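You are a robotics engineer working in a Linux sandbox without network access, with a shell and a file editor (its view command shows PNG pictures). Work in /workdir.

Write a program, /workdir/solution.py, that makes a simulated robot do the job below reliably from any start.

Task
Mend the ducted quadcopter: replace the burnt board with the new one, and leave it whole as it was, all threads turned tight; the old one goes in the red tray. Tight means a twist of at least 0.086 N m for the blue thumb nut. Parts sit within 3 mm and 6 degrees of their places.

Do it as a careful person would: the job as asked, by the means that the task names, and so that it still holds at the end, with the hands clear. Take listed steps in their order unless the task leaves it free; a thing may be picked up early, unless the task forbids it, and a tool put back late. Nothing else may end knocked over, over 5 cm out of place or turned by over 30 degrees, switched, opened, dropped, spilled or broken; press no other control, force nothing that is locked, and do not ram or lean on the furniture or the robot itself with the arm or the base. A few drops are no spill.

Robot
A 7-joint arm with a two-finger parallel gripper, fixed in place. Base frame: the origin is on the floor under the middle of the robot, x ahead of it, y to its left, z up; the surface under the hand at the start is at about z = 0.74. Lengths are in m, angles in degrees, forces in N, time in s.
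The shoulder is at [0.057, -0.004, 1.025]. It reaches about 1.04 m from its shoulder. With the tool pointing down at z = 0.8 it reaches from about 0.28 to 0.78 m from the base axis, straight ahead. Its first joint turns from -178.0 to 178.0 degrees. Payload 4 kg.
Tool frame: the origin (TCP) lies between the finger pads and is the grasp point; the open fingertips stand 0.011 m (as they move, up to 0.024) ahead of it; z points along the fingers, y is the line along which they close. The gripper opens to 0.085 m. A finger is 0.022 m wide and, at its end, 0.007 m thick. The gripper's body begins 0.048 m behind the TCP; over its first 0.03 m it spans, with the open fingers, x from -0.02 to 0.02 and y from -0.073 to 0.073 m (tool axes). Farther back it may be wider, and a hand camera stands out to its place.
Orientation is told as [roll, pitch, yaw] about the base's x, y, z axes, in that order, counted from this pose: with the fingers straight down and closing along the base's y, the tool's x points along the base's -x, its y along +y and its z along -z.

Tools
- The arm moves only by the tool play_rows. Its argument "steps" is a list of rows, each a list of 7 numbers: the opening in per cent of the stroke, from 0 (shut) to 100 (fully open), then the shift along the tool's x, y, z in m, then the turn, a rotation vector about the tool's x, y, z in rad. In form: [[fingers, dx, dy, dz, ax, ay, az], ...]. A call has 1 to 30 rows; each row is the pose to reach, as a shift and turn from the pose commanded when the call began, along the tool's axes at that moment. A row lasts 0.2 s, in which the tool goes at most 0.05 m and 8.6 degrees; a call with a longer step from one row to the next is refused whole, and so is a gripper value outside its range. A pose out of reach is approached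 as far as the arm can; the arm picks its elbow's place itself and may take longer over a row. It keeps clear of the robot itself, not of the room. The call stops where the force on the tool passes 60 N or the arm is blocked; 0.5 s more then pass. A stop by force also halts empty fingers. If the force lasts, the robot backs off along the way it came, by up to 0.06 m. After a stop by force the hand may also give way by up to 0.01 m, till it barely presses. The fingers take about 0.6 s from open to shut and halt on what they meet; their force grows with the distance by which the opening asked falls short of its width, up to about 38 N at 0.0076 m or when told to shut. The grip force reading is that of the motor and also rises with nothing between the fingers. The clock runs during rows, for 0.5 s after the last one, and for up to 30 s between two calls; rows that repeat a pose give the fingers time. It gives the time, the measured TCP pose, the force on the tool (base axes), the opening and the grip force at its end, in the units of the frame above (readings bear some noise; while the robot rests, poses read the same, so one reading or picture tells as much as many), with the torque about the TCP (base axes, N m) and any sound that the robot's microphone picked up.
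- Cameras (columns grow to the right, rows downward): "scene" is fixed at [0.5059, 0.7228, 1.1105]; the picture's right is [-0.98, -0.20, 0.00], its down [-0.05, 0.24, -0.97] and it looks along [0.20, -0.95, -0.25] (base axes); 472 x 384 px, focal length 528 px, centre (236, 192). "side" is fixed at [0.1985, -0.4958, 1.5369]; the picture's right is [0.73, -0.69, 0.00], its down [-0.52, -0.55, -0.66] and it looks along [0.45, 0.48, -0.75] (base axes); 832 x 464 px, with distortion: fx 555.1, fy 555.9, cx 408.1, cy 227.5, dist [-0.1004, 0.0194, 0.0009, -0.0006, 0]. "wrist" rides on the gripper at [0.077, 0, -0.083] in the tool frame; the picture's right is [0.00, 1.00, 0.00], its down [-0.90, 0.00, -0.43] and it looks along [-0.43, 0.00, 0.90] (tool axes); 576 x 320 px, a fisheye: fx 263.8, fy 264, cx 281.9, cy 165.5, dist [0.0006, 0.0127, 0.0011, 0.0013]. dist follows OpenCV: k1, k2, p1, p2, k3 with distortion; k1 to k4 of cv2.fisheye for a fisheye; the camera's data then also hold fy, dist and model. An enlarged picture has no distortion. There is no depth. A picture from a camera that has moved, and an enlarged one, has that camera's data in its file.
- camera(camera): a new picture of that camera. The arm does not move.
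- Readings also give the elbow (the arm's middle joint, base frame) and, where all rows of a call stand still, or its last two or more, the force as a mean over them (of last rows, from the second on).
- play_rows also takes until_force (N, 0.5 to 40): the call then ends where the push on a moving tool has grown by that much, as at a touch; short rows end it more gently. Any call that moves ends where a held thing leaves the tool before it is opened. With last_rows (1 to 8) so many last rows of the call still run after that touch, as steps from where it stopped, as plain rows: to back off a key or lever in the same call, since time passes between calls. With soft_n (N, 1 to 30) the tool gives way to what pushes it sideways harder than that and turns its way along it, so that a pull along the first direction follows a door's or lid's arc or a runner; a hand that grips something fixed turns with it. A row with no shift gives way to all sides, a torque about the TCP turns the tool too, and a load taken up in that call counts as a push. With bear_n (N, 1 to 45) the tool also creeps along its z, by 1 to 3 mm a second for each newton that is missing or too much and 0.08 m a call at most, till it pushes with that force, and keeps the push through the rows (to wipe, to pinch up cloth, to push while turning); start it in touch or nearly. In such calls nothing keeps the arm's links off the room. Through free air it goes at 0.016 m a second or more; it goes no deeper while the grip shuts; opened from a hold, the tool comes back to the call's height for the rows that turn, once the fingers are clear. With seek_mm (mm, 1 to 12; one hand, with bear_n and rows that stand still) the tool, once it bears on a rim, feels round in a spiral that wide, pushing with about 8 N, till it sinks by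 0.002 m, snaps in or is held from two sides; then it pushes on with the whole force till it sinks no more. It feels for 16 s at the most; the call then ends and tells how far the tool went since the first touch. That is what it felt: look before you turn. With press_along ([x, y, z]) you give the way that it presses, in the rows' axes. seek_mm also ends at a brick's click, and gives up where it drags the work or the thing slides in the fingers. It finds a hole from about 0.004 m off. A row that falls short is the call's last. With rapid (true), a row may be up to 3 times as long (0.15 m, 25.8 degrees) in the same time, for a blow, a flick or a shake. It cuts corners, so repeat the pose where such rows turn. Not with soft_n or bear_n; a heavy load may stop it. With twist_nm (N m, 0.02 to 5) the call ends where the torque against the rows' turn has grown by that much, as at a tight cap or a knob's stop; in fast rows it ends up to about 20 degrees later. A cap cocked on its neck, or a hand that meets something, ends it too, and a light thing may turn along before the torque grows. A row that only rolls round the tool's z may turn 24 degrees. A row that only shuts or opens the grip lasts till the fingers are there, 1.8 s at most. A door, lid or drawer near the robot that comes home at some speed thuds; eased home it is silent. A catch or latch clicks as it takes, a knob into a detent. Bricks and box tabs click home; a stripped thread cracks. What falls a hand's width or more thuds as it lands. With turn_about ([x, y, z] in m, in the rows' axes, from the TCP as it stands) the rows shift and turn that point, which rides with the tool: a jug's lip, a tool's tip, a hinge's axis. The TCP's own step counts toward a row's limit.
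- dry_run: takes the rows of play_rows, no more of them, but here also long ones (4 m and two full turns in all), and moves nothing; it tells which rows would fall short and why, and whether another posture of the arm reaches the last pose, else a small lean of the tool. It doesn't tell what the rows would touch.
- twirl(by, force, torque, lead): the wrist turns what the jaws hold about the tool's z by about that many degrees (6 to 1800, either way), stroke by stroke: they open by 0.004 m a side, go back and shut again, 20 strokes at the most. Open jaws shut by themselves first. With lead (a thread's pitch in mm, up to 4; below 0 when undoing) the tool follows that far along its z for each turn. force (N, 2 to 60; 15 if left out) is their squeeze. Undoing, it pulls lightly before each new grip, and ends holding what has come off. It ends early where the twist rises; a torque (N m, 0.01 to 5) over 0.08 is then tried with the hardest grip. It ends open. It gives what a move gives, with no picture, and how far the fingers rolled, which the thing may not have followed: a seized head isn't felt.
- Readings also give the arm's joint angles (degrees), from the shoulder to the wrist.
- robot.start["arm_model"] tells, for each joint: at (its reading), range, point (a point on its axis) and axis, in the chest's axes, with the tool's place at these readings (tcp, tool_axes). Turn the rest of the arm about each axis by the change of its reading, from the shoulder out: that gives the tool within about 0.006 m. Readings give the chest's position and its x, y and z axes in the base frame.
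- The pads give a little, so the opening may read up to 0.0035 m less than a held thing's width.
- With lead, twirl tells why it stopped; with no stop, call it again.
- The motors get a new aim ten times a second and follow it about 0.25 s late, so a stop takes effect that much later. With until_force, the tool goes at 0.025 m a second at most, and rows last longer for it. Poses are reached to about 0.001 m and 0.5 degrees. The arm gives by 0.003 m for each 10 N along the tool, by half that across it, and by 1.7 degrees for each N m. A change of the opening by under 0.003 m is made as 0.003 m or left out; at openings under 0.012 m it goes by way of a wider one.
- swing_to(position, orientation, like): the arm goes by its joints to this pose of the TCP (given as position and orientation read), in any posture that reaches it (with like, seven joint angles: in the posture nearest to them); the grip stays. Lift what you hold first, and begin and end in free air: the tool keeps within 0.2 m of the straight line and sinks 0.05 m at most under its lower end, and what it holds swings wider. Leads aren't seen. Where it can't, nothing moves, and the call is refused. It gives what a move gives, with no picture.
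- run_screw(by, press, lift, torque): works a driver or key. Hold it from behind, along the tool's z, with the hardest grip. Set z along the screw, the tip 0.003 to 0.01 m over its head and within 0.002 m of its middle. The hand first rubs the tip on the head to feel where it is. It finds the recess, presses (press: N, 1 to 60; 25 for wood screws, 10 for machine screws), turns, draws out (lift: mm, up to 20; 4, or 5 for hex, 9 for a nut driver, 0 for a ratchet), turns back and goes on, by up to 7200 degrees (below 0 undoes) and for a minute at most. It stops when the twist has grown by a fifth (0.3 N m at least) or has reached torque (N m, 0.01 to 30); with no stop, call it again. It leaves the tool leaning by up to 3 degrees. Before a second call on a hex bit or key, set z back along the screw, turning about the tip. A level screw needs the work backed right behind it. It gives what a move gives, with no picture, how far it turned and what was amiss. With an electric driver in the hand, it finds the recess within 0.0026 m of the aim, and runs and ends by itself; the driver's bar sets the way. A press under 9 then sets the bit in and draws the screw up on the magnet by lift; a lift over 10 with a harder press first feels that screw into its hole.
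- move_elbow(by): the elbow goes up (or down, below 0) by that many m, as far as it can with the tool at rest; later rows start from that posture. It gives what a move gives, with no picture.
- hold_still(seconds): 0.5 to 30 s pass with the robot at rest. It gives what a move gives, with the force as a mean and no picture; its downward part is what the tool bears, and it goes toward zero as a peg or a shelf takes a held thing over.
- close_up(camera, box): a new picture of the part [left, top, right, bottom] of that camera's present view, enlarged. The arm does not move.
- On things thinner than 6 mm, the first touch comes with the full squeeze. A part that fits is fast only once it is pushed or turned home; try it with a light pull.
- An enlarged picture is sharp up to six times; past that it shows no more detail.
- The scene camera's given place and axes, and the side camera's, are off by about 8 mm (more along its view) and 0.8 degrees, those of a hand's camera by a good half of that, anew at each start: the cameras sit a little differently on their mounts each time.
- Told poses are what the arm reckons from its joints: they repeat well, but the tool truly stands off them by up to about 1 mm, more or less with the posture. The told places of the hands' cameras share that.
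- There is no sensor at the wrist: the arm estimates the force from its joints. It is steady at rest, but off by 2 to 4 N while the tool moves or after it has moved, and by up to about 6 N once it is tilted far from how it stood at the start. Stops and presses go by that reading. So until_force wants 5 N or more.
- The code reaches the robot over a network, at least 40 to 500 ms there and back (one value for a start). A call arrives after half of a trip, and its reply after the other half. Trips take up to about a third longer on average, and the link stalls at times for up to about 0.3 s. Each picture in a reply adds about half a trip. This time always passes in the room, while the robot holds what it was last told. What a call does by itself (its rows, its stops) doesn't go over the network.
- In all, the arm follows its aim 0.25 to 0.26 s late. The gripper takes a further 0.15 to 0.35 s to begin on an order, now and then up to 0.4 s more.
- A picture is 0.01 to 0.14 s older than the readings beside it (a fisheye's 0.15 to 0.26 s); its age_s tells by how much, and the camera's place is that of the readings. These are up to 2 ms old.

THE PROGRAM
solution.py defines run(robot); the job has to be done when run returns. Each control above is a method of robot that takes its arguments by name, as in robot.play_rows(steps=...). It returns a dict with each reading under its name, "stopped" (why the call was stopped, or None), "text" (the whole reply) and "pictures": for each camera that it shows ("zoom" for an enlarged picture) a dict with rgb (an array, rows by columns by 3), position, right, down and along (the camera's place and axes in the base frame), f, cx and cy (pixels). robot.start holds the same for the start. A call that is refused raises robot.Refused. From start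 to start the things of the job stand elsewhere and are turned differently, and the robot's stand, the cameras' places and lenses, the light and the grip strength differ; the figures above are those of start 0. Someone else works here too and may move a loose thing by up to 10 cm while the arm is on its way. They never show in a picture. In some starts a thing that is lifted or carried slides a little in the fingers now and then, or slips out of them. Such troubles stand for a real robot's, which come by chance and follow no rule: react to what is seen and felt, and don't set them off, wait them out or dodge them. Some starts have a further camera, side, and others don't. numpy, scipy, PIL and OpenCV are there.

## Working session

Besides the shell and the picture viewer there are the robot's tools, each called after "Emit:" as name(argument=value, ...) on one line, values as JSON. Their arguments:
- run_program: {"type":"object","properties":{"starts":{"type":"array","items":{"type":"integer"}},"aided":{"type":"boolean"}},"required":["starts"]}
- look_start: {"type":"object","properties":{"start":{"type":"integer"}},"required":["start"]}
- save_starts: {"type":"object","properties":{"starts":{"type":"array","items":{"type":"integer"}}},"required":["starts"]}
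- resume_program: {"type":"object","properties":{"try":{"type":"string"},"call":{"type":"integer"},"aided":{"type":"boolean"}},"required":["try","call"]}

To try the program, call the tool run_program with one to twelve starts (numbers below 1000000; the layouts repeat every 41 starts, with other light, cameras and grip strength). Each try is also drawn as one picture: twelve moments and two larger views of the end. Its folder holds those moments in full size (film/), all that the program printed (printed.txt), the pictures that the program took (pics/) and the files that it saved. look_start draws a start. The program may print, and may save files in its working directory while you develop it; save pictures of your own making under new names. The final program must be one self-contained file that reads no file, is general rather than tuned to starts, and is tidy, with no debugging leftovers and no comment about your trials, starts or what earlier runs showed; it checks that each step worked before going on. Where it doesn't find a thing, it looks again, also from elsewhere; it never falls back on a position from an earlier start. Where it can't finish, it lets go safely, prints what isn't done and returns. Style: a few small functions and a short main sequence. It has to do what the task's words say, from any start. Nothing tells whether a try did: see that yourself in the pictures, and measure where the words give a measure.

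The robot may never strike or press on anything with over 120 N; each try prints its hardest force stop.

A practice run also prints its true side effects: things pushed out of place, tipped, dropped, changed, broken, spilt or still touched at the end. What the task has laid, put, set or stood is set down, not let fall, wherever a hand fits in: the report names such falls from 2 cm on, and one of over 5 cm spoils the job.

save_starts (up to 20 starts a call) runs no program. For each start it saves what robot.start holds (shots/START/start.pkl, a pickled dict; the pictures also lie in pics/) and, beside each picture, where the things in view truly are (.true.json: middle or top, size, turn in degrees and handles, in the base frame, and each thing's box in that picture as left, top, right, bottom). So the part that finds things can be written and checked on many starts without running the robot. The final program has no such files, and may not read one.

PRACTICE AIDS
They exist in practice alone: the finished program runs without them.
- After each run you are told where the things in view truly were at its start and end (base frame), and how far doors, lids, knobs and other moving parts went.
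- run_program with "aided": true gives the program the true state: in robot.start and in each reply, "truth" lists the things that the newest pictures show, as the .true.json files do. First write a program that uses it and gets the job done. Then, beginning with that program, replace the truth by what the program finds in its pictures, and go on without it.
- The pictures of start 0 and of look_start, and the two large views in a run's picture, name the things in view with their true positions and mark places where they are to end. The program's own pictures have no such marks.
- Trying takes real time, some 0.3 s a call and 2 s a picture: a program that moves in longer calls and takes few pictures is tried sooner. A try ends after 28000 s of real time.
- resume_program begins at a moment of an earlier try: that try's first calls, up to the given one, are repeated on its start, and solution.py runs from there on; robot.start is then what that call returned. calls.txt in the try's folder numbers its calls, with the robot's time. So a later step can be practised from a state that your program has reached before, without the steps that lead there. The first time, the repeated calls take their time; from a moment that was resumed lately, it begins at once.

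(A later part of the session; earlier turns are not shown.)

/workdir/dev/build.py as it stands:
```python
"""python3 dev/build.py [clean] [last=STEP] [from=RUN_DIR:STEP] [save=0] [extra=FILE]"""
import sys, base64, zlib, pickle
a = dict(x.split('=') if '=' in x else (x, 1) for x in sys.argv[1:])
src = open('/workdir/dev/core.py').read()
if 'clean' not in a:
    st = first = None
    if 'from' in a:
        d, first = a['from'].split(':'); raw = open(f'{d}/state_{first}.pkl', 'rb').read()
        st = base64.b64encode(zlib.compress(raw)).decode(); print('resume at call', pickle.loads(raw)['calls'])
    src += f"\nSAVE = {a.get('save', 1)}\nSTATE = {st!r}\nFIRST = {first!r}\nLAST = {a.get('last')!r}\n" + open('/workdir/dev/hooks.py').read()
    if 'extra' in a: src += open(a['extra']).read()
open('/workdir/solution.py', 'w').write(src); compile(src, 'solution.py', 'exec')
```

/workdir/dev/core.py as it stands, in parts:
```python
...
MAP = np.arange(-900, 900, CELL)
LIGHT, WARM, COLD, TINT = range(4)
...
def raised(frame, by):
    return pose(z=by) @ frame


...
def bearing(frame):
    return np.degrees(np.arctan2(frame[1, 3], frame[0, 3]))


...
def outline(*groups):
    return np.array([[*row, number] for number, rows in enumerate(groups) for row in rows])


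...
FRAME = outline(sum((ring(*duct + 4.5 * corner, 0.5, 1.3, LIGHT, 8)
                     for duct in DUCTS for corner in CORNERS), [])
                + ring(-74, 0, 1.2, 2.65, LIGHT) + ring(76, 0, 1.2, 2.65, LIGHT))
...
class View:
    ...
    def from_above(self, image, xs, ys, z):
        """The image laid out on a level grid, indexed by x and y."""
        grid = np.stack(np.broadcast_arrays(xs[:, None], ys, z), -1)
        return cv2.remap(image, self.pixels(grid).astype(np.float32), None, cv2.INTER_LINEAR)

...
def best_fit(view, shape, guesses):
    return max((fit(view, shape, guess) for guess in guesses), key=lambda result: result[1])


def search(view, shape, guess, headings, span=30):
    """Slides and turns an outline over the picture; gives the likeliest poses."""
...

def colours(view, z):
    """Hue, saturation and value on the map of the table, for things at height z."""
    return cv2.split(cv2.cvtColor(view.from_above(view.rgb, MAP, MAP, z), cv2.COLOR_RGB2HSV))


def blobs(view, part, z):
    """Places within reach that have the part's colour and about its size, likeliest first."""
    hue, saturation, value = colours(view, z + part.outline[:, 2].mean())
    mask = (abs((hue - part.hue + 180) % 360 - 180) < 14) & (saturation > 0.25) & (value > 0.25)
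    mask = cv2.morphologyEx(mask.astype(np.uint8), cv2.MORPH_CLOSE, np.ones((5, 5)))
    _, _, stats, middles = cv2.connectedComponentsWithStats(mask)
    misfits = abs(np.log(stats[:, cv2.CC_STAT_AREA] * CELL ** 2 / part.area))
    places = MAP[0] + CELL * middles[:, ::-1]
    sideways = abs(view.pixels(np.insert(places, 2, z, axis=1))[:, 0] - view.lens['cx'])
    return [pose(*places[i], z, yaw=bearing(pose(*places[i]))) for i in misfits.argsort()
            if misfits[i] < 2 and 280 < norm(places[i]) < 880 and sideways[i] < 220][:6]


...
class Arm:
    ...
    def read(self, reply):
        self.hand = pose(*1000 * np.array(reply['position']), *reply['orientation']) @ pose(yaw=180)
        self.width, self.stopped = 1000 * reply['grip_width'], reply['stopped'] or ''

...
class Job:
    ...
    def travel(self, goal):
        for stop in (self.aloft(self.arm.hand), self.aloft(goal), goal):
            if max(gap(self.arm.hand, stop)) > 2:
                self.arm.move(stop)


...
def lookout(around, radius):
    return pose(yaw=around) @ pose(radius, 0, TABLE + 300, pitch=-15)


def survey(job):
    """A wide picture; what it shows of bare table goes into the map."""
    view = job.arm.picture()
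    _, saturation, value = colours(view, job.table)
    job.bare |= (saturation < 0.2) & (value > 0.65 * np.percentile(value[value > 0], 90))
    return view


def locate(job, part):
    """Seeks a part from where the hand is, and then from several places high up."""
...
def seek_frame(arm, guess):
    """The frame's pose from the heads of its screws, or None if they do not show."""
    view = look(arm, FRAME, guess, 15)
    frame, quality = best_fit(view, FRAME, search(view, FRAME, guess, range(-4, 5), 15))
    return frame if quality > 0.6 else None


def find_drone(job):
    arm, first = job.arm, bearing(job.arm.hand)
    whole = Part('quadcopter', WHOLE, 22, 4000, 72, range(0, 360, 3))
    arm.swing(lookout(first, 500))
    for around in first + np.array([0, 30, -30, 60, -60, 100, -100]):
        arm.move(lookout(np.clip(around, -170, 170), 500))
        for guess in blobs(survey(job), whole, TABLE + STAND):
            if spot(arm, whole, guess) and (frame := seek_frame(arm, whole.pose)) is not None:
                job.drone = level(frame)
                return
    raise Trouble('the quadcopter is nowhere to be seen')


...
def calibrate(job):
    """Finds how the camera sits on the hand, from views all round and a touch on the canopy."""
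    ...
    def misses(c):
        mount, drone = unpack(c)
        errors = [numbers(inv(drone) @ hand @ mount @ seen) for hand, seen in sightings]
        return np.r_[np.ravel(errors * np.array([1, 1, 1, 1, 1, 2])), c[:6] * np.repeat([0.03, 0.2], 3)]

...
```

View /workdir/start0/pics/000_side.png

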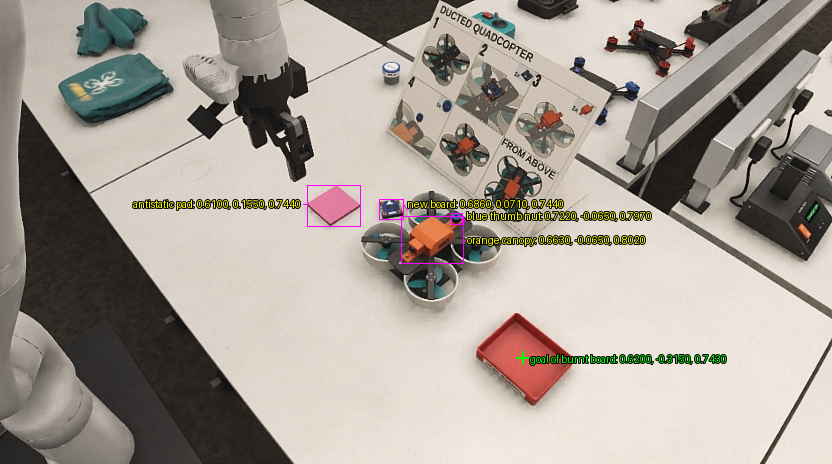

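```bash
cd /workdir; sed -n 400,408p dev/core.py; python3 - <<'E'
import re
p='dev/core.py'; s=open(p).read()
s=s.replace('''def colours(view, z):
    """Hue, saturation and value on the map of the table, for things at height z."""
    return cv2.split(cv2.cvtColor(view.from_above(view.rgb, MAP, MAP, z), cv2.COLOR_RGB2HSV))
''','''def colours(view, z):
    """Hue, saturation and value on the map of the table, for things at height z."""
    darkest = view.rgb.min(2)
    white = np.median(view.rgb[darkest >= np.percentile(darkest, 70)], axis=0)
    return cv2.split(cv2.cvtColor(view.from_above(view.rgb / white, MAP, MAP, z), cv2.COLOR_RGB2HSV))
''')
s=s.replace('''    mask = (abs((hue - part.hue + 180) % 360 - 180) < 14) & (saturation > 0.25) & (value > 0.25)
''','''    spread, least = (20, 0.14) if part.outline[:, 5].max() < TINT else (14, 0.25)
    mask = (abs((hue - part.hue + 180) % 360 - 180) < spread) & (saturation > least) & (value > 0.25)
''')
s=s.replace('''    job.bare |= (saturation < 0.2) & (value > 0.65 * np.percentile(value[value > 0], 90))
''','''    job.bare |= (saturation < 0.12) & (value > 0.65)
''')
s=s.replace('''    frame, quality = best_fit(view, FRAME, search(view, FRAME, guess, range(-4, 5), 15))
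    return frame if quality > 0.6 else None
''','''    for height in (0, -6, 6):
        guesses = search(view, FRAME, raised(guess, height), range(-4, 5), 15)
        frame, quality = best_fit(view, FRAME, guesses)
        if quality > 0.65:
            return frame
    return None
''')
s=s.replace('''np.r_[np.ravel(errors * np.array([1, 1, 1, 1, 1, 2])), c[:6] * np.repeat([0.03, 0.2], 3)]''','''np.r_[np.ravel(errors * np.repeat([1, 3], 3)), c[:6] * np.repeat([0.05, 1], 3)]''')
s=s.replace('''    find_drone(job)
    job.travel(lookout(bearing(job.drone), 600))
    locate(job, job.new)
    locate(job, job.tray)
    job.travel(lookout(bearing(job.drone), 450))
    survey(job)
    calibrate(job)
''','''    find_drone(job)
    calibrate(job)
    job.travel(lookout(bearing(job.drone), 600))
    locate(job, job.new)
    locate(job, job.tray)
    job.travel(lookout(bearing(job.drone), 450))
    survey(job)
''')
open(p,'w').write(s)
E
python3 dev/build.py
```

```text
                           turns=(0, 180), leeway=10)
        self.nut = Part('nut', NUT, 215, 350, 10, range(1), width=17.5, tips=3.7,
                        turns=(0, 45, -45, 90, -90), leeway=0.8, place=pose(62, 0, 3), pins=9)
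        self.tray = Part('tray', TRAY, 358, 13000, 78, range(-90, 90, 3))

    @property
    def table(self):
        return TABLE if self.drone is None else self.drone[2, 3] - STAND
```

Emit:
run_program(starts=[0], aided=true)

```text
start 0: the program ran to its end; ended at 751 s after 335 calls; force stops 0; side effects: none; picture: runs/011_start0/film.png
truly, at the start (base frame, m): new board middle [0.686, 0.071, 0.744], turned 150.0 degrees; orange canopy middle [0.663, -0.065, 0.802], turned -90.0 degrees; blue thumb nut middle [0.722, -0.065, 0.797], turned -90.0 degrees; red tray top [0.62, -0.315, 0.743], turned -90.0 degrees; antistatic pad middle [0.61, 0.155, 0.744], turned -90.0 degrees
truly, at the end (base frame, m): new board middle [0.66, -0.065, 0.791], turned -90.0 degrees; orange canopy middle [0.663, -0.065, 0.802], turned -90.0 degrees; blue thumb nut middle [0.498, -0.067, 0.747], turned -120.0 degrees; burnt board middle [0.619, -0.315, 0.748], turned -90.0 degrees; red tray top [0.62, -0.315, 0.743], turned -90.0 degrees; antistatic pad middle [0.61, 0.155, 0.744], turned -90.0 degrees; red tray middle [0.62, -0.315, 0.752], turned -90.0 degrees; leaflet middle [0.923, 0.044, 0.873], turned -93.0 degrees
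[#155] tighten_nut: the nut does not go into its place
[#196] tighten_nut: the nut does not go into its place
[#220] tighten_nut: the nut does not go into its place
[#261] tighten_nut: the nut does not go into its place
[#301] tighten_nut: the nut does not go into its place
[#326] tighten_nut: the nut does not go into its place
[#335] Stopped: too many mishaps. Not done: tighten_nut
```

```bash
cd /workdir; ls runs/011_start0 | head -20; grep -n "=====" runs/011_start0/log.txt; awk '/===== remove_nut/,/\[#155\]|tighten_nut: the nut/' runs/011_start0/log.txt | cut -c1-210 | head -230
```

```text
calls.txt
film
film.png
log.txt
o004.jpg
o005.jpg
o007.jpg
o009.jpg
o011.jpg
o013.jpg
o021.jpg
o023.jpg
o029.jpg
o040.jpg
o046.jpg
o048.jpg
o053.jpg
o057.jpg
o063.jpg
o065.jpg
1:===== get_bearings after call 0 cpu 0
42:===== remove_nut after call 25 cpu 2
70:===== remove_canopy after call 43 cpu 3
95:===== remove_old_board after call 60 cpu 3
123:===== fit_new_board after call 79 cpu 3
154:===== fit_canopy after call 101 cpu 4
186:===== tighten_nut after call 124 cpu 5
===== remove_nut after call 25 cpu 2
  #26 t46 play_rows {'n': 12, 'g': 85} -> [61.54 -0.82 67.01 -0.    0.3  -0.17] F[2.8, 0.6, 1.6] w84.7 j7 3
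  #27 t48 play_rows {'n': 4, 'g': 27} -> [61.44 -0.92 67.31 -0.    0.2  -0.17] F[2.5, 0.1, 0.5] w27.2 j7 3
  #28 t50 play_rows {'until_force': 7, 'n': 5, 'g': 27} -> [62.14  0.18 46.51 -0.    0.2  -0.17] F[3.0, 0.1, 1.9] w27.2 j7 3
    fit v29 n160 q0.44 [0.44] res0.038 at [ 0.03  0.31  0.22 -0.    0.44 -0.1 ] moved [ 0.03  0.31  0.22 -0.    0.44 -0.1 ]
  #30 t53 play_rows {'until_force': 7, 'n': 8, 'g': 27} -> [62.21 -0.52 31.4   0.2  -0.3  -0.07] F[3.4, -0.4, 0.5] w27.2 j7 3
  #31 t129 twirl {'by': -1440, 'lead': -0.8, 'force': 25} -> [ 62.31  -0.42  34.1   -0.6   -0.4  169.83] F[1.9, 0.7, 0.6] w27.9 j7 163
      > fingers rolled: -890.0
      > strokes: 6
  #32 t198 twirl {'by': -1440, 'lead': -0.8, 'force': 25} -> [ 61.81  -0.12  36.4    0.1   -0.7  169.63] F[1.7, 0.5, 0.8] w27.6 j7 163
      > fingers rolled: -720.0
      > strokes: 5
  #33 t265 twirl {'by': -1440, 'lead': -0.8, 'force': 25} -> [ 62.31   0.28  44.4    0.4   -0.6  169.63] F[3.2, 0.3, 1.5] w16.7 j7 164
      > fingers rolled: -720.0
      > strokes: 5
      > stopped: it has come off its thread and is still held
  #34 t267 play_rows {'n': 4, 'g': 0} -> [ 62.11   0.18  44.1    0.4   -0.6  169.63] F[3.3, 0.3, 1.4] w16.7 j7 163
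  #35 t269 play_rows {'n': 6, 'g': 0} -> [ 62.61   0.38  60.     0.4   -0.6  169.63] F[2.2, 1.2, -0.5] w16.7 j7 164
  #36 t270 play_rows {'n': 1, 'g': 0} -> [ 62.41   0.38  67.6    0.4   -0.7  169.63] F[3.3, 0.1, 1.3] w16.7 j7 164
  #37 t275 play_rows {'n': 22, 'g': 0} -> [-143.99    0.02   68.3     0.2    -0.3     7.73] F[4.7, 1.6, -0.2] w16.7 j7 21
  #38 t276 play_rows {'n': 2, 'g': 0} -> [-161.59    0.98   67.7    -0.2     0.3    -7.07] F[4.4, 1.8, 0.9] w16.7 j7 8
  #39 t280 play_rows {'until_force': 7, 'n': 15, 'g': 0} -> [-162.09    1.38   -6.8     0.     -0.1    -6.87] F[2.3, 2.6, 1.6] w16.7 j7 10
    fit v40 n64 q0.88 [0.9, 0.88] res0.041 at [-163.1     1.31  -39.68   -0.34   -0.46   -6.87] moved [-1.05 -0.19 -4.91 -0.34 -0.36 -0.  ]
   nut seen [496.99 -62.76 747.12  -0.34  -0.46  -7.  ] {'centre': [0.498, -0.064, 0.756], 'yaw': -119.0, 'tilt': 1, 'foot_top_z': [0.749, 0.763]}
   held [ -1.05  -0.19 -32.87  -0.34  -0.36  -0.  ] was [  0.     0.   -27.96   0.     0.     0.  ]
  #41 t282 play_rows {'until_force': 7, 'n': 7, 'g': 0} -> [-160.39    0.68  -15.9     0.5     0.1    -7.37] F[1.2, 2.1, 3.9] w16.7 j7 11
  #42 t284 play_rows {'n': 4, 'g': 26} -> [-160.59    0.58  -16.8     0.4     0.1    -7.47] F[2.2, 1.5, 2.0] w25.6 j7 10
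  #43 t286 play_rows {'n': 6, 'g': 26} -> [-159.99    0.18   68.7     0.4     0.     -7.47] F[1.9, 0.7, 0.5] w25.6 j7 8
===== remove_canopy after call 43 cpu 3
   grasp canopy [ 0.    0.   24.96  0.    0.    0.  ] clear 5.5 reach 115.6 twist 6
  #44 t288 play_rows {'n': 6, 'g': 26} -> [-0.29  0.24 66.1  -0.1   0.6   0.43] F[3.4, 0.7, -0.1] w25.6 j7 11
  #45 t290 play_rows {'n': 4, 'g': 59} -> [-0.49  0.14 66.6  -0.    0.4   0.33] F[2.9, 0.6, 0.7] w58.7 j7 12
    fit v46 n120 q0.68 [0.68] res0.041 at [ 0.17 -0.55 -0.43 -0.22 -0.4  -0.03] moved [ 0.19 -0.25 -0.21 -0.22 -0.4  -0.13]
   canopy seen [660.26 -65.   786.38  -0.22  -0.4   -0.16] {'centre': [0.663, -0.065, 0.802], 'yaw': -90.0, 'tilt': 0, 'foot_top_z': [0.787, 0.817]}
  #47 t292 play_rows {'until_force': 7, 'n': 3, 'g': 59} -> [-0.19 -0.26 56.1  -0.3  -0.7   0.03] F[2.4, 2.2, 1.9] w58.7 j7 11
    fit v48 n120 q0.67 [0.68] res0.054 at [-0.   -0.22 -0.7   0.19  0.51 -0.09] moved [-0.17  0.33 -0.28  0.4   0.91 -0.05]
   canopy seen [660.08 -64.66 786.1    0.19   0.51  -0.22] {'centre': [0.663, -0.065, 0.802], 'yaw': -90.0, 'tilt': 0, 'foot_top_z': [0.787, 0.817]}
  #49 t294 play_rows {'until_force': 7, 'n': 4, 'g': 59} -> [ 0.61 -1.06 35.8   0.4   0.9  -0.07] F[3.3, -0.3, 1.0] w58.7 j7 12
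  #50 t296 play_rows {'until_force': 7, 'n': 6, 'g': 59} -> [ 0.31  0.64 25.2   0.1   0.2  -0.07] F[2.9, 2.0, 2.0] w58.7 j7 11
  #51 t298 play_rows {'n': 4, 'g': 0} -> [ 0.41  0.24 25.3  -0.    0.2  -0.07] F[3.0, 1.2, 2.1] w50.7 j7 12
  #52 t300 play_rows {'n': 6, 'g': 0} -> [ 0.11  0.44 41.1  -0.    0.2  -0.07] F[1.7, 1.5, -0.1] w50.7 j7 11
    fit v53 n120 q0.57 [0.55] res0.069 at [-0.23  0.54 14.93 -0.11 -0.26  0.25] moved [ 0.07  0.56 -0.17 -0.3  -0.77  0.34]
   canopy seen [659.86 -63.9  801.74  -0.11  -0.26   0.12] {'centre': [0.663, -0.064, 0.818], 'yaw': -90.0, 'tilt': 0, 'foot_top_z': [0.803, 0.833]}
   held [ -0.25   0.09 -26.17  -0.11  -0.46   0.32] was [ -0.32  -0.46 -26.     0.19   0.31  -0.02]
  #54 t301 play_rows {'n': 1, 'g': 0} -> [ 0.11  0.64 67.7  -0.    0.2  -0.07] F[2.9, 2.1, 0.4] w50.7 j7 11
  #55 t303 play_rows {'n': 8, 'g': 0} -> [-187.82 -119.28   68.2     0.2     0.5   -21.67] F[2.9, 0.9, 2.5] w50.7 j7 12
  #56 t307 play_rows {'until_force': 7, 'n': 16, 'g': 0} -> [-188.32 -119.68   -8.8     0.1     0.6   -20.97] F[3.4, 1.1, 1.6] w50.7 j7 15
    fit v57 n120 q0.72 [0.69] res0.059 at [-189.08 -119.23  -35.37    0.21    0.13  -21.02] moved [-0.35  0.01 -0.41  0.22 -0.01 -0.37]
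   canopy seen [ 470.74 -183.24  751.43    0.21    0.13  -21.15] {'centre': [0.474, -0.185, 0.768], 'yaw': -111.0, 'tilt': 0, 'foot_top_z': [0.753, 0.784]}
   held [ -0.6    0.11 -26.58   0.11  -0.47  -0.05] was [ -0.25   0.09 -26.17  -0.11  -0.46   0.32]
  #58 t310 play_rows {'until_force': 7, 'n': 10, 'g': 0} -> [-188.22 -119.68  -21.8     0.1     0.4   -21.07] F[2.4, 0.1, 2.7] w50.7 j7 15
  #59 t312 play_rows {'n': 4, 'g': 59} -> [-187.92 -119.78  -22.7     0.      0.3   -21.47] F[2.9, -0.7, 1.1] w58.3 j7 15
  #60 t314 play_rows {'n': 7, 'g': 59} -> [-187.92 -119.18   68.      0.      0.3   -21.47] F[4.4, 4.2, 0.2] w58.3 j7 13
===== remove_old_board after call 60 cpu 3
   grasp burnt board [ 0.    0.   23.54  0.    0.    0.  ] clear 4.3 reach 115.6 twist 6
  #61 t317 play_rows {'n': 8, 'g': 59} -> [ 0.11 -0.66 68.1  -0.    0.3   0.33] F[0.9, 0.4, 1.1] w58.3 j7 11
  #62 t320 play_rows {'n': 4, 'g': 48} -> [ 0.01  0.54 67.2  -0.    0.3   0.33] F[2.4, -0.8, 1.9] w48.5 j7 11
    fit v63 n152 q0.93 [0.93, 1.0] res0.054 at [ 0.13 -0.22  0.04 -0.05 -0.04  0.12] moved [ 0.15  0.09  0.25 -0.05 -0.04  0.02]
   burnt board seen [660.21 -64.66 786.84  -0.05  -0.04  -0.  ] {'centre': [0.66, -0.065, 0.791], 'yaw': -90.0, 'tilt': 0, 'foot_top_z': [0.787, 0.796]}
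  #64 t322 play_rows {'until_force': 7, 'n': 3, 'g': 48} -> [-0.19 -0.16 52.3  -0.4  -0.2   0.33] F[2.0, -0.9, 1.7] w48.5 j7 11
    fit v65 n152 q0.94 [0.95, 1.0] res0.056 at [ 0.16 -0.28 -0.06 -0.02 -0.11  0.14] moved [ 0.04 -0.07 -0.1   0.03 -0.07  0.02]
   burnt board seen [660.25 -64.72 786.74  -0.02  -0.11   0.01] {'centre': [0.66, -0.065, 0.791], 'yaw': -90.0, 'tilt': 0, 'foot_top_z': [0.787, 0.796]}
  #66 t324 play_rows {'until_force': 7, 'n': 4, 'g': 48} -> [ 0.31 -0.96 35.8   0.1  -0.2  -0.27] F[2.1, 0.7, 1.5] w48.5 j7 11
  #67 t326 play_rows {'until_force': 7, 'n': 7, 'g': 48} -> [ 0.01 -0.16 23.    0.1  -0.2   0.23] F[3.4, 0.1, 1.3] w48.5 j7 12
  #68 t328 play_rows {'n': 4, 'g': 0} -> [ 0.11 -0.16 23.5   0.1  -0.2   0.23] F[3.3, 0.4, 1.4] w40.1 j7 12
  #69 t330 play_rows {'n': 6, 'g': 0} -> [-0.29  0.34 39.6   0.1  -0.3   0.33] F[2.8, 1.6, 1.6] w40.1 j7 12
    fit v70 n152 q0.86 [0.86, 1.0] res0.053 at [-0.29  0.31 16.17  0.03 -0.28  0.17] moved [-0.09  0.09  0.13  0.04 -0.07 -0.08]
   burnt board seen [659.8  -64.13 802.98   0.03  -0.28   0.04] {'centre': [0.66, -0.064, 0.808], 'yaw': -90.0, 'tilt': 0, 'foot_top_z': [0.803, 0.812]}
   held [ -0.12  -0.07 -23.42  -0.07   0.02  -0.16] was [ -0.03  -0.16 -23.56  -0.12   0.09  -0.09]
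  #71 t331 play_rows {'n': 1, 'g': 0} -> [-0.49 -0.06 67.2   0.2   0.    0.23] F[3.3, 0.9, 2.1] w40.1 j7 11
  #72 t334 play_rows {'n': 9, 'g': 0} -> [ -37.91 -255.35   68.4     1.8    -0.1    -0.07] F[3.8, 0.6, 1.9] w40.1 j7 34
    fit v73 n48 q0.75 [0.75] res0.019 at [ -40.92 -250.18  -49.18    0.52   -0.24    0.07] moved [-1.01  1.76  0.2  -1.3  -0.39  0.14]
   tray seen [ 618.6  -314.53  737.63    0.52   -0.24   -0.06] {'top': [0.62, -0.315, 0.743], 'yaw': -90.0}
  #74 t335 play_rows {'n': 1, 'g': 0} -> [ -41.92 -250.15   69.2     0.1     0.1     0.43] F[3.8, 2.2, 1.5] w40.1 j7 33
  #75 t339 play_rows {'until_force': 7, 'n': 16, 'g': 0} -> [ -40.02 -250.85   -9.2     0.1     0.1    -0.17] F[2.5, 0.6, 1.5] w40.1 j7 34
    fit v76 n152 q0.92 [0.92, 1.0] res0.067 at [ -40.19 -250.91  -32.59    0.04    0.17   -0.32] moved [-0.01 -0.03  0.04  0.01  0.06  0.01]
   burnt board seen [ 619.33 -315.26  754.21    0.04    0.17   -0.45] {'centre': [0.619, -0.315, 0.759], 'yaw': -90.0, 'tilt': 0, 'foot_top_z': [0.755, 0.764]}
   held [ -0.13  -0.11 -23.39  -0.06   0.07  -0.15] was [ -0.12  -0.07 -23.42  -0.07   0.02  -0.16]
  #77 t342 play_rows {'until_force': 7, 'n': 10, 'g': 0} -> [ -40.52 -250.45  -19.6     0.1    -0.1    -0.17] F[0.4, 1.9, 5.6] w40.1 j7 34
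  #78 t344 play_rows {'n': 4, 'g': 48} -> [ -40.62 -250.45  -19.6     0.1    -0.2    -0.17] F[1.1, 2.2, 1.8] w48.8 j7 34
  #79 t346 play_rows {'n': 6, 'g': 48} -> [ -41.72 -249.95   64.6     0.1    -0.1    -0.17] F[3.5, 1.3, 0.1] w48.8 j7 34
===== fit_new_board after call 79 cpu 3
   grasp new board [ 0.    0.   23.54  0.    0.   90.  ] clear 5.6 reach 90.2 twist -36
  #80 t347 play_rows {'n': 1, 'g': 48} -> [ -41.62 -249.95   68.2     0.1    -0.2    -0.17] F[3.4, 0.8, 1.3] w48.8 j7 34
  #81 t351 play_rows {'n': 14, 'g': 48} -> [ 24.31 134.1   66.9   -0.3   -0.2  -30.07] F[2.5, 0.4, 1.7] w48.8 j7 -29
  #82 t352 play_rows {'n': 4, 'g': 48} -> [ 24.1  135.9   67.3    0.1    0.1  -29.97] F[2.4, 0.1, 1.9] w48.8 j7 -29
    fit v83 n172 q0.97 [0.97, 1.0, 1.0] res0.054 at [  25.14  135.56  -46.9    -0.2    -0.   -120.34] moved [-0.06 -0.24 -0.85 -0.14 -0.13  0.02]
   new board seen [ 685.54   71.06  739.9    -0.2    -0.   -120.47] {'centre': [0.686, 0.071, 0.744], 'yaw': 150.0, 'tilt': 0, 'foot_top_z': [0.74, 0.749]}
  #84 t356 play_rows {'until_force': 7, 'n': 13, 'g': 48} -> [ 25.01 134.9    4.7    0.1    0.1  -30.47] F[1.9, 1.0, 1.4] w48.8 j7 -28
    fit v85 n172 q0.95 [0.95, 1.0, 1.0] res0.073 at [  25.32  135.74  -47.32   -0.09    0.02 -120.34] moved [-0.25  0.06 -0.42  0.11  0.03  0.  ]
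   new board seen [ 685.72   71.24  739.49   -0.09    0.02 -120.47] {'centre': [0.686, 0.071, 0.744], 'yaw': 150.0, 'tilt': 0, 'foot_top_z': [0.74, 0.749]}
  #86 t358 play_rows {'until_force': 7, 'n': 4, 'g': 48} -> [ 25.11 135.6  -11.2    0.1    0.1  -30.47] F[2.1, 3.5, -1.0] w48.8 j7 -28
  #87 t360 play_rows {'until_force': 7, 'n': 7, 'g': 48} -> [ 25.31 135.7  -24.1   -0.2    0.4  -30.47] F[3.3, 1.7, -0.7] w48.8 j7 -28
  #88 t362 play_rows {'n': 4, 'g': 0} -> [ 25.51 135.7  -24.1   -0.2    0.4  -30.47] F[3.4, 1.8, -0.4] w40.1 j7 -28
  #89 t364 play_rows {'n': 6, 'g': 0} -> [ 25.31 135.7   -8.1   -0.2    0.4  -30.47] F[1.6, 1.0, -0.2] w40.1 j7 -28
    fit v90 n172 q0.91 [0.91, 1.0, 1.0] res0.070 at [  25.32  135.5   -31.19    0.04    0.09 -120.42] moved [ 0.11  0.29  0.13  0.13  0.06 -0.08]
   new board seen [ 685.72   71.    755.62    0.04    0.09 -120.55] {'centre': [0.686, 0.071, 0.76], 'yaw': 149.0, 'tilt': 0, 'foot_top_z': [0.756, 0.765]}
   held [  0.28  -0.09 -23.08   0.44   0.29 -89.95] was [ -0.02   0.02 -23.21   0.31   0.22 -89.87]
  #91 t366 play_rows {'n': 3, 'g': 0} -> [ 25.6  136.4   68.5   -0.3    0.4  -30.47] F[3.8, 1.4, 0.4] w40.1 j7 -29
  #92 t370 play_rows {'n': 17, 'g': 0} -> [ 0.91 -0.06 67.6  -0.2   0.5  90.03] F[3.2, 1.7, 1.7] w40.1 j7 89
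  #93 t371 play_rows {'n': 4, 'g': 0} -> [-0.79 -0.46 42.1  -0.7   0.4  89.93] F[3.1, -0.7, 1.1] w40.1 j7 89
    fit v94 n172 q0.84 [0.84, 1.0, 0.95] res0.063 at [-0.41 -0.41 18.96 -0.02 -0.42 -0.08] moved [ 0.01 -0.06 -0.06 -0.06 -0.01 -0.06]
   new board seen [659.68 -64.85 805.76  -0.02  -0.42  -0.21] {'centre': [0.659, -0.065, 0.811], 'yaw': -90.0, 'tilt': 0, 'foot_top_z': [0.806, 0.816]}
   held [  0.21  -0.1  -23.14   0.38   0.28 -90.01] was [  0.28  -0.09 -23.08   0.44   0.29 -89.95]
    fit v95 n160 q0.54 [0.54] res0.019 at [ 0.17 -0.17 -0.85  0.01 -0.01  0.05] moved [ 0.17 -0.17 -0.85  0.01 -0.01  0.05]
  #96 t373 play_rows {'n': 3, 'g': 0} -> [ 0.45  0.01 37.84 -0.2   0.5  89.88] F[3.7, 0.8, 0.5] w40.1 j7 89
  #97 t378 play_rows {'until_force': 7, 'n': 17, 'g': 0} -> [ 0.15  0.01 24.04 -0.3   0.4  90.38] F[4.4, 0.6, 5.3] w40.1 j7 89
  #98 t380 play_rows {'n': 4, 'g': 48} -> [ 0.05  0.11 24.04 -0.2   0.5  90.38] F[4.3, 0.6, 0.7] w48.8 j7 89
  #99 t381 play_rows {'n': 3, 'g': 48} -> [-0.95  0.31 65.64 -0.3   0.5  90.38] F[3.9, 0.9, 0.6] w48.8 j7 89
    fit v100 n160 q0.55 [0.55] res0.023 at [-0.01 -0.06  0.63  0.   -0.01  0.02] moved [-0.01 -0.06  0.63  0.   -0.01  0.02]
    fit v101 n172 q0.91 [0.91, 1.0, 1.0] res0.059 at [ 0.27  0.25  0.44 -0.09 -0.02  0.35] moved [ 0.27  0.25  0.44 -0.09 -0.02  0.35]
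   new board seen [660.51 -64.42 787.03  -0.09  -0.02   0.29] {'centre': [0.66, -0.065, 0.791], 'yaw': -90.0, 'tilt': 0, 'foot_top_z': [0.787, 0.796]}
===== fit_canopy after call 101 cpu 4
   grasp canopy [ 0.    0.   24.96  0.    0.    0.  ] clear 51.6 reach 264.9 twist -0
  #102 t383 play_rows {'n': 1, 'g': 48} -> [-0.84  0.37 68.21 -0.3   0.5  90.36] F[4.1, 1.1, 1.1] w48.8 j7 89
  #103 t387 play_rows {'n': 15, 'g': 48} -> [-189.92 -118.83   67.11    0.3     0.    -21.94] F[1.6, 1.3, 2.4] w48.8 j7 13
  #104 t389 play_rows {'n': 4, 'g': 59} -> [-189.72 -118.83   67.21    0.2     0.1   -21.84] F[1.8, 1.3, 2.2] w58.7 j7 13
    fit v105 n120 q0.85 [0.85] res0.064 at [-189.39 -119.13  -48.66   -0.12    0.41  -21.51] moved [-0.42 -0.36  0.4  -0.23  0.58  0.07]
   canopy seen [ 470.73 -183.6   737.92   -0.12    0.41  -21.57] {'centre': [0.474, -0.185, 0.755], 'yaw': -111.0, 'tilt': 0, 'foot_top_z': [0.74, 0.77]}
  #106 t392 play_rows {'until_force': 7, 'n': 12, 'g': 59} -> [-188.02 -118.93    8.51   -0.1     0.5   -21.34] F[2.7, 1.7, 1.6] w58.7 j7 14
    fit v107 n120 q0.65 [0.64] res0.045 at [-189.24 -119.2   -48.33    0.1     1.21  -21.66] moved [ 0.16 -0.01  0.34  0.21  0.79 -0.15]
   canopy seen [ 470.87 -183.67  738.26    0.1     1.21  -21.72] {'centre': [0.474, -0.185, 0.755], 'yaw': -111.0, 'tilt': 0, 'foot_top_z': [0.74, 0.77]}
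  #108 t394 play_rows {'until_force': 7, 'n': 4, 'g': 59} -> [-188.61 -119.83  -11.09    0.3     0.9   -21.84] F[2.4, -0.1, 1.1] w58.7 j7 15
  #109 t396 play_rows {'until_force': 7, 'n': 7, 'g': 59} -> [-189.71 -119.53  -23.89    0.      1.3   -21.34] F[1.8, 1.5, 1.9] w58.7 j7 15
  #110 t398 play_rows {'n': 4, 'g': 0} -> [-189.51 -119.73  -23.49    0.1     1.3   -21.34] F[2.1, 1.2, 2.2] w50.3 j7 15
  #111 t400 play_rows {'n': 6, 'g': 0} -> [-188.92 -119.43   -7.29    0.1     1.2   -21.34] F[1.3, 0.8, 1.1] w50.3 j7 15
    fit v112 n120 q0.70 [0.69] res0.052 at [-188.8  -119.28  -31.88    0.24   -0.23  -21.74] moved [-0.06 -0.41  0.25  0.14 -1.34 -0.08]
   canopy seen [ 471.31 -183.75  754.71    0.24   -0.23  -21.8 ] {'centre': [0.474, -0.185, 0.771], 'yaw': -112.0, 'tilt': 0, 'foot_top_z': [0.756, 0.786]}
   held [  0.56   0.13 -24.58   0.15  -1.43  -0.4 ] was [  0.63   0.55 -24.84   0.    -0.09  -0.32]
  #113 t402 play_rows {'n': 3, 'g': 0} -> [-187.92 -119.13   68.41    0.      1.2   -21.34] F[2.3, 0.8, 0.8] w50.3 j7 12
  #114 t404 play_rows {'n': 8, 'g': 0} -> [ 1.96 -1.02 65.51 -0.3   1.5   0.06] F[2.7, 1.5, 0.4] w50.3 j7 11
  #115 t405 play_rows {'n': 1, 'g': 0} -> [ 1.36  0.27 69.61 -0.2   1.4   0.56] F[2.3, 1.6, -0.7] w50.3 j7 12
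  #116 t406 play_rows {'n': 4, 'g': 0} -> [-0.14  0.27 43.11 -0.2   1.5   0.56] F[1.8, 0.9, 0.5] w50.3 j7 12
    fit v117 n120 q0.57 [0.56] res0.052 at [ 0.11 -0.19 18.83 -0.3  -0.03  0.43] moved [ 0.33 -0.51  0.3  -0.23 -0.09  0.27]
   canopy seen [660.35 -64.86 805.41  -0.3   -0.03   0.37] {'centre': [0.663, -0.065, 0.822], 'yaw': -90.0, 'tilt': 0, 'foot_top_z': [0.807, 0.837]}
   held [  0.88  -0.38 -24.27  -0.09  -1.53  -0.13] was [  0.56   0.13 -24.58   0.15  -1.43  -0.4 ]
    fit v118 n160 q0.49 [0.49] res0.031 at [-0.1   0.08  0.29  0.    0.95 -0.01] moved [-0.1   0.08  0.29  0.    0.95 -0.01]
  #119 t408 play_rows {'n': 3, 'g': 0} -> [ 0.06 -0.   39.02  0.3   1.5   0.07] F[2.9, 1.2, 1.4] w50.3 j7 12
  #120 t412 play_rows {'until_force': 7, 'n': 17, 'g': 0} -> [-0.54 -0.   23.22  0.2   1.4   0.07] F[1.1, 1.4, 3.3] w50.3 j7 12
  #121 t414 play_rows {'n': 4, 'g': 59} -> [-0.64  0.4  22.22  0.1   1.5   0.07] F[1.7, 1.1, 1.3] w58.3 j7 12
  #122 t416 play_rows {'n': 4, 'g': 59} -> [ 0.46  0.5  68.22  0.1   1.5   0.07] F[2.7, -0.4, -0.6] w58.3 j7 11
    fit v123 n160 q0.53 [0.53] res0.021 at [-0.01 -0.08 -0.25  0.    0.   -0.01] moved [-0.01 -0.08 -0.25  0.    0.   -0.01]
    fit v124 n120 q0.68 [0.68] res0.039 at [ 0.2  -0.05 -0.09 -0.3  -0.12 -0.14] moved [ 0.2  -0.05 -0.09 -0.3  -0.12 -0.14]
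   canopy seen [660.33 -64.73 786.53  -0.3   -0.12  -0.22] {'centre': [0.663, -0.065, 0.802], 'yaw': -90.0, 'tilt': 0, 'foot_top_z': [0.787, 0.817]}
===== tighten_nut after call 124 cpu 5
   grasp nut [ 0.    0.   27.96  0.    0.    0.  ] clear 27.7 reach 272.6 twist -0
  #125 t419 play_rows {'n': 6, 'g': 59} -> [-162.83    0.65   68.17    0.2    -0.4    -7.22] F[1.6, 1.1, 0.9] w58.3 j7 9
  #126 t421 play_rows {'n': 4, 'g': 26} -> [-162.33    0.85   68.17    0.2    -0.3    -7.72] F[2.3, 0.5, 0.1] w25.6 j7 8
    fit v127 n64 q0.97 [0.97, 1.0] res0.039 at [-161.11    1.23  -48.83    0.2    -0.52   -7.52] moved [ 0.6   0.16  0.67  0.14 -0.25 -0.  ]
   nut seen [499.02 -63.23 737.8    0.2   -0.52  -7.6 ] {'centre': [0.499, -0.063, 0.747], 'yaw': -120.0, 'tilt': 0, 'foot_top_z': [0.74, 0.754]}
  #128 t424 play_rows {'until_force': 7, 'n': 13, 'g': 26} -> [-162.03    0.46    4.77    0.2    -0.2    -7.22] F[2.4, 2.5, 0.8] w25.6 j7 10
    fit v129 n64 q0.88 [0.85, 0.92] res0.093 at [-159.63    0.81  -46.69   -1.3    -1.58   -7.53] moved [ 1.53 -0.22  2.13 -1.51 -1.07 -0.01]
   nut seen [500.49 -63.65 739.94  -1.3   -1.58  -7.61] {'centre': [0.499, -0.063, 0.747], 'yaw': -120.0, 'tilt': 0, 'foot_top_z': [0.74, 0.754]}
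  #130 t426 play_rows {'until_force': 7, 'n': 3, 'g': 26} -> [-160.53    1.66   -5.93   -1.2    -1.9    -7.62] F[2.5, 1.6, 3.0] w25.6 j7 9
  #131 t428 play_rows {'until_force': 7, 'n': 7, 'g': 26} -> [-159.63    1.96  -18.53   -1.4    -1.4    -7.62] F[2.4, 0.5, 1.3] w25.6 j7 9
  #132 t430 play_rows {'n': 4, 'g': 0} -> [-159.73    1.86  -18.53   -1.4    -1.4    -7.62] F[2.5, 0.5, 1.5] w16.7 j7 9
  #133 t432 play_rows {'n': 6, 'g': 0} -> [-160.03    2.26   -2.43   -1.4    -1.4    -7.62] F[1.6, 1.4, 0.2] w16.7 j7 8
    fit v134 n64 q0.82 [0.82, 0.96] res0.053 at [-160.86    1.81  -31.65    0.5    -0.78   -7.55] moved [-1.02  0.5  -1.02  1.81  0.8   0.  ]
   nut seen [499.27 -62.65 754.98   0.5   -0.78  -7.63] {'centre': [0.499, -0.063, 0.763], 'yaw': -120.0, 'tilt': 0, 'foot_top_z': [0.756, 0.77]}
   held [ -1.48   0.16 -29.2    1.91   0.61   0.09] was [ -0.46  -0.34 -28.18   0.1   -0.18   0.08]
  #135 t434 play_rows {'n': 3, 'g': 0} -> [-161.83    4.26   68.17   -1.4    -1.4    -7.62] F[2.4, -0.7, 1.0] w16.7 j7 7
  #136 t438 play_rows {'until_force': 7, 'n': 15, 'g': 0} -> [-160.63    1.96   -6.23   -2.3    -0.6    -7.12] F[3.1, 0.1, 2.0] w16.7 j7 9
    fit v137 n64 q0.82 [0.82, 0.96] res0.038 at [-162.25    1.13  -35.66   -0.38    0.47   -7.06] moved [-0.34 -0.   -0.24  0.02  0.45 -0.  ]
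   nut seen [497.88 -63.32 750.96  -0.38   0.47  -7.14] {'centre': [0.499, -0.064, 0.76], 'yaw': -120.0, 'tilt': 1, 'foot_top_z': [0.752, 0.767]}
   held [ -1.82   0.16 -29.44   1.92   1.07   0.1 ] was [ -1.48   0.16 -29.2    1.91   0.61   0.09]
  #138 t441 play_rows {'until_force': 7, 'n': 10, 'g': 0} -> [-160.93    1.86  -18.43   -1.6    -1.     -7.12] F[0.3, -0.1, 6.7] w16.7 j7 10
  #139 t443 play_rows {'n': 4, 'g': 26} -> [-161.03    1.86  -18.43   -1.6    -0.9    -7.12] F[1.6, -0.4, 2.2] w25.6 j7 10
  #140 t445 play_rows {'n': 6, 'g': 26} -> [-161.83    5.06   66.77   -1.6    -1.     -7.12] F[3.5, 0.0, 0.7] w25.6 j7 7
   grasp nut [ 0.    0.   27.96  0.    0.    0.  ] clear 28.5 reach 270.2 twist 0
  #141 t446 play_rows {'n': 1, 'g': 26} -> [-162.93    1.15   67.37    0.6    -0.1    -7.02] F[3.5, 1.1, -1.1] w25.6 j7 10
  #142 t447 play_rows {'n': 4, 'g': 26} -> [-162.73    0.95   67.47    0.6    -0.1    -7.02] F[3.5, 1.0, -1.2] w25.6 j7 10
    fit v143 n64 q0.97 [0.97, 1.0] res0.043 at [-162.55    1.41  -48.83    0.38   -0.71   -7.05] moved [-0.1   0.02 -0.95  0.06 -0.88  0.  ]
   nut seen [497.58 -63.05 737.8    0.38  -0.71  -7.13] {'centre': [0.498, -0.063, 0.747], 'yaw': -120.0, 'tilt': 0, 'foot_top_z': [0.74, 0.754]}
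  #144 t451 play_rows {'until_force': 7, 'n': 13, 'g': 26} -> [-163.63    0.45    4.97    0.1    -0.2    -7.02] F[2.6, 0.2, 1.2] w25.6 j7 11
    fit v145 n64 q0.90 [0.88, 0.96] res0.081 at [-161.      0.98  -46.59   -1.31   -1.6    -7.06] moved [ 1.62 -0.22  2.23 -1.69 -0.89 -0.  ]
   nut seen [499.13 -63.48 740.04  -1.31  -1.6   -7.14] {'centre': [0.498, -0.063, 0.747], 'yaw': -120.0, 'tilt': 0, 'foot_top_z': [0.74, 0.754]}
  #146 t453 play_rows {'until_force': 7, 'n': 3, 'g': 26} -> [-161.83    1.86   -6.43   -1.2    -2.     -7.02] F[3.6, -1.1, 0.4] w25.6 j7 10
  #147 t455 play_rows {'until_force': 7, 'n': 7, 'g': 26} -> [-161.03    1.36  -18.23   -1.4    -1.5    -7.02] F[2.9, 0.1, 1.1] w25.6 j7 10
  #148 t457 play_rows {'n': 4, 'g': 0} -> [-161.03    1.36  -18.13   -1.4    -1.6    -7.02] F[3.1, 0.6, 1.4] w16.3 j7 10
  #149 t459 play_rows {'n': 6, 'g': 0} -> [-161.53    1.76   -2.03   -1.4    -1.5    -7.02] F[3.0, 0.3, 1.5] w16.3 j7 10
    fit v150 n64 q0.88 [0.88, 0.96] res0.045 at [-163.07    1.26  -32.01   -0.25   -0.4    -7.08] moved [-1.53 -0.27 -1.49  1.05  1.1  -0.  ]
   nut seen [497.06 -63.19 754.62  -0.25  -0.4   -7.16] {'centre': [0.498, -0.063, 0.763], 'yaw': -120.0, 'tilt': 1, 'foot_top_z': [0.756, 0.77]}
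   held [ -2.25   0.06 -29.94   1.15   1.1   -0.04] was [ -0.72   0.32 -28.45   0.09   0.    -0.04]
  #151 t460 play_rows {'n': 3, 'g': 0} -> [-163.23    3.65   67.87   -1.4    -1.5    -6.92] F[3.0, 1.0, 1.2] w16.3 j7 8
  #152 t463 play_rows {'n': 8, 'g': 0} -> [62.48  0.27 67.87 -1.   -1.1  -0.32] F[3.4, 1.3, 1.1] w16.3 j7 9
  #153 t464 play_rows {'n': 3, 'g': 0} -> [64.47  0.67 49.27 -1.5  -1.4   0.18] F[2.4, 2.2, 0.9] w16.3 j7 9
    fit v154 n64 q1.00 [1.0, 1.0] res0.026 at [62.5  -0.11 18.96 -0.65  0.29  0.11] moved [-0.46 -0.05 -0.33 -0.3   0.6   0.  ]
   nut seen [722.62 -64.88 805.59  -0.65   0.29   0.03] {'centre': [0.723, -0.065, 0.814], 'yaw': -113.0, 'tilt': 1, 'foot_top_z': [0.807, 0.821]}
   held [ -2.72   0.01 -30.26   0.85   1.7   -0.02] was [ -2.25   0.06 -29.94   1.15   1.1   -0.04]
    fit v155 n160 q0.45 [0.45] res0.038 at [ 0.28  0.02  0.12  0.   -0.1   0.04] moved [ 0.28  0.02  0.12  0.   -0.1   0.04]
tighten_nut: the nut does not go into its place
```

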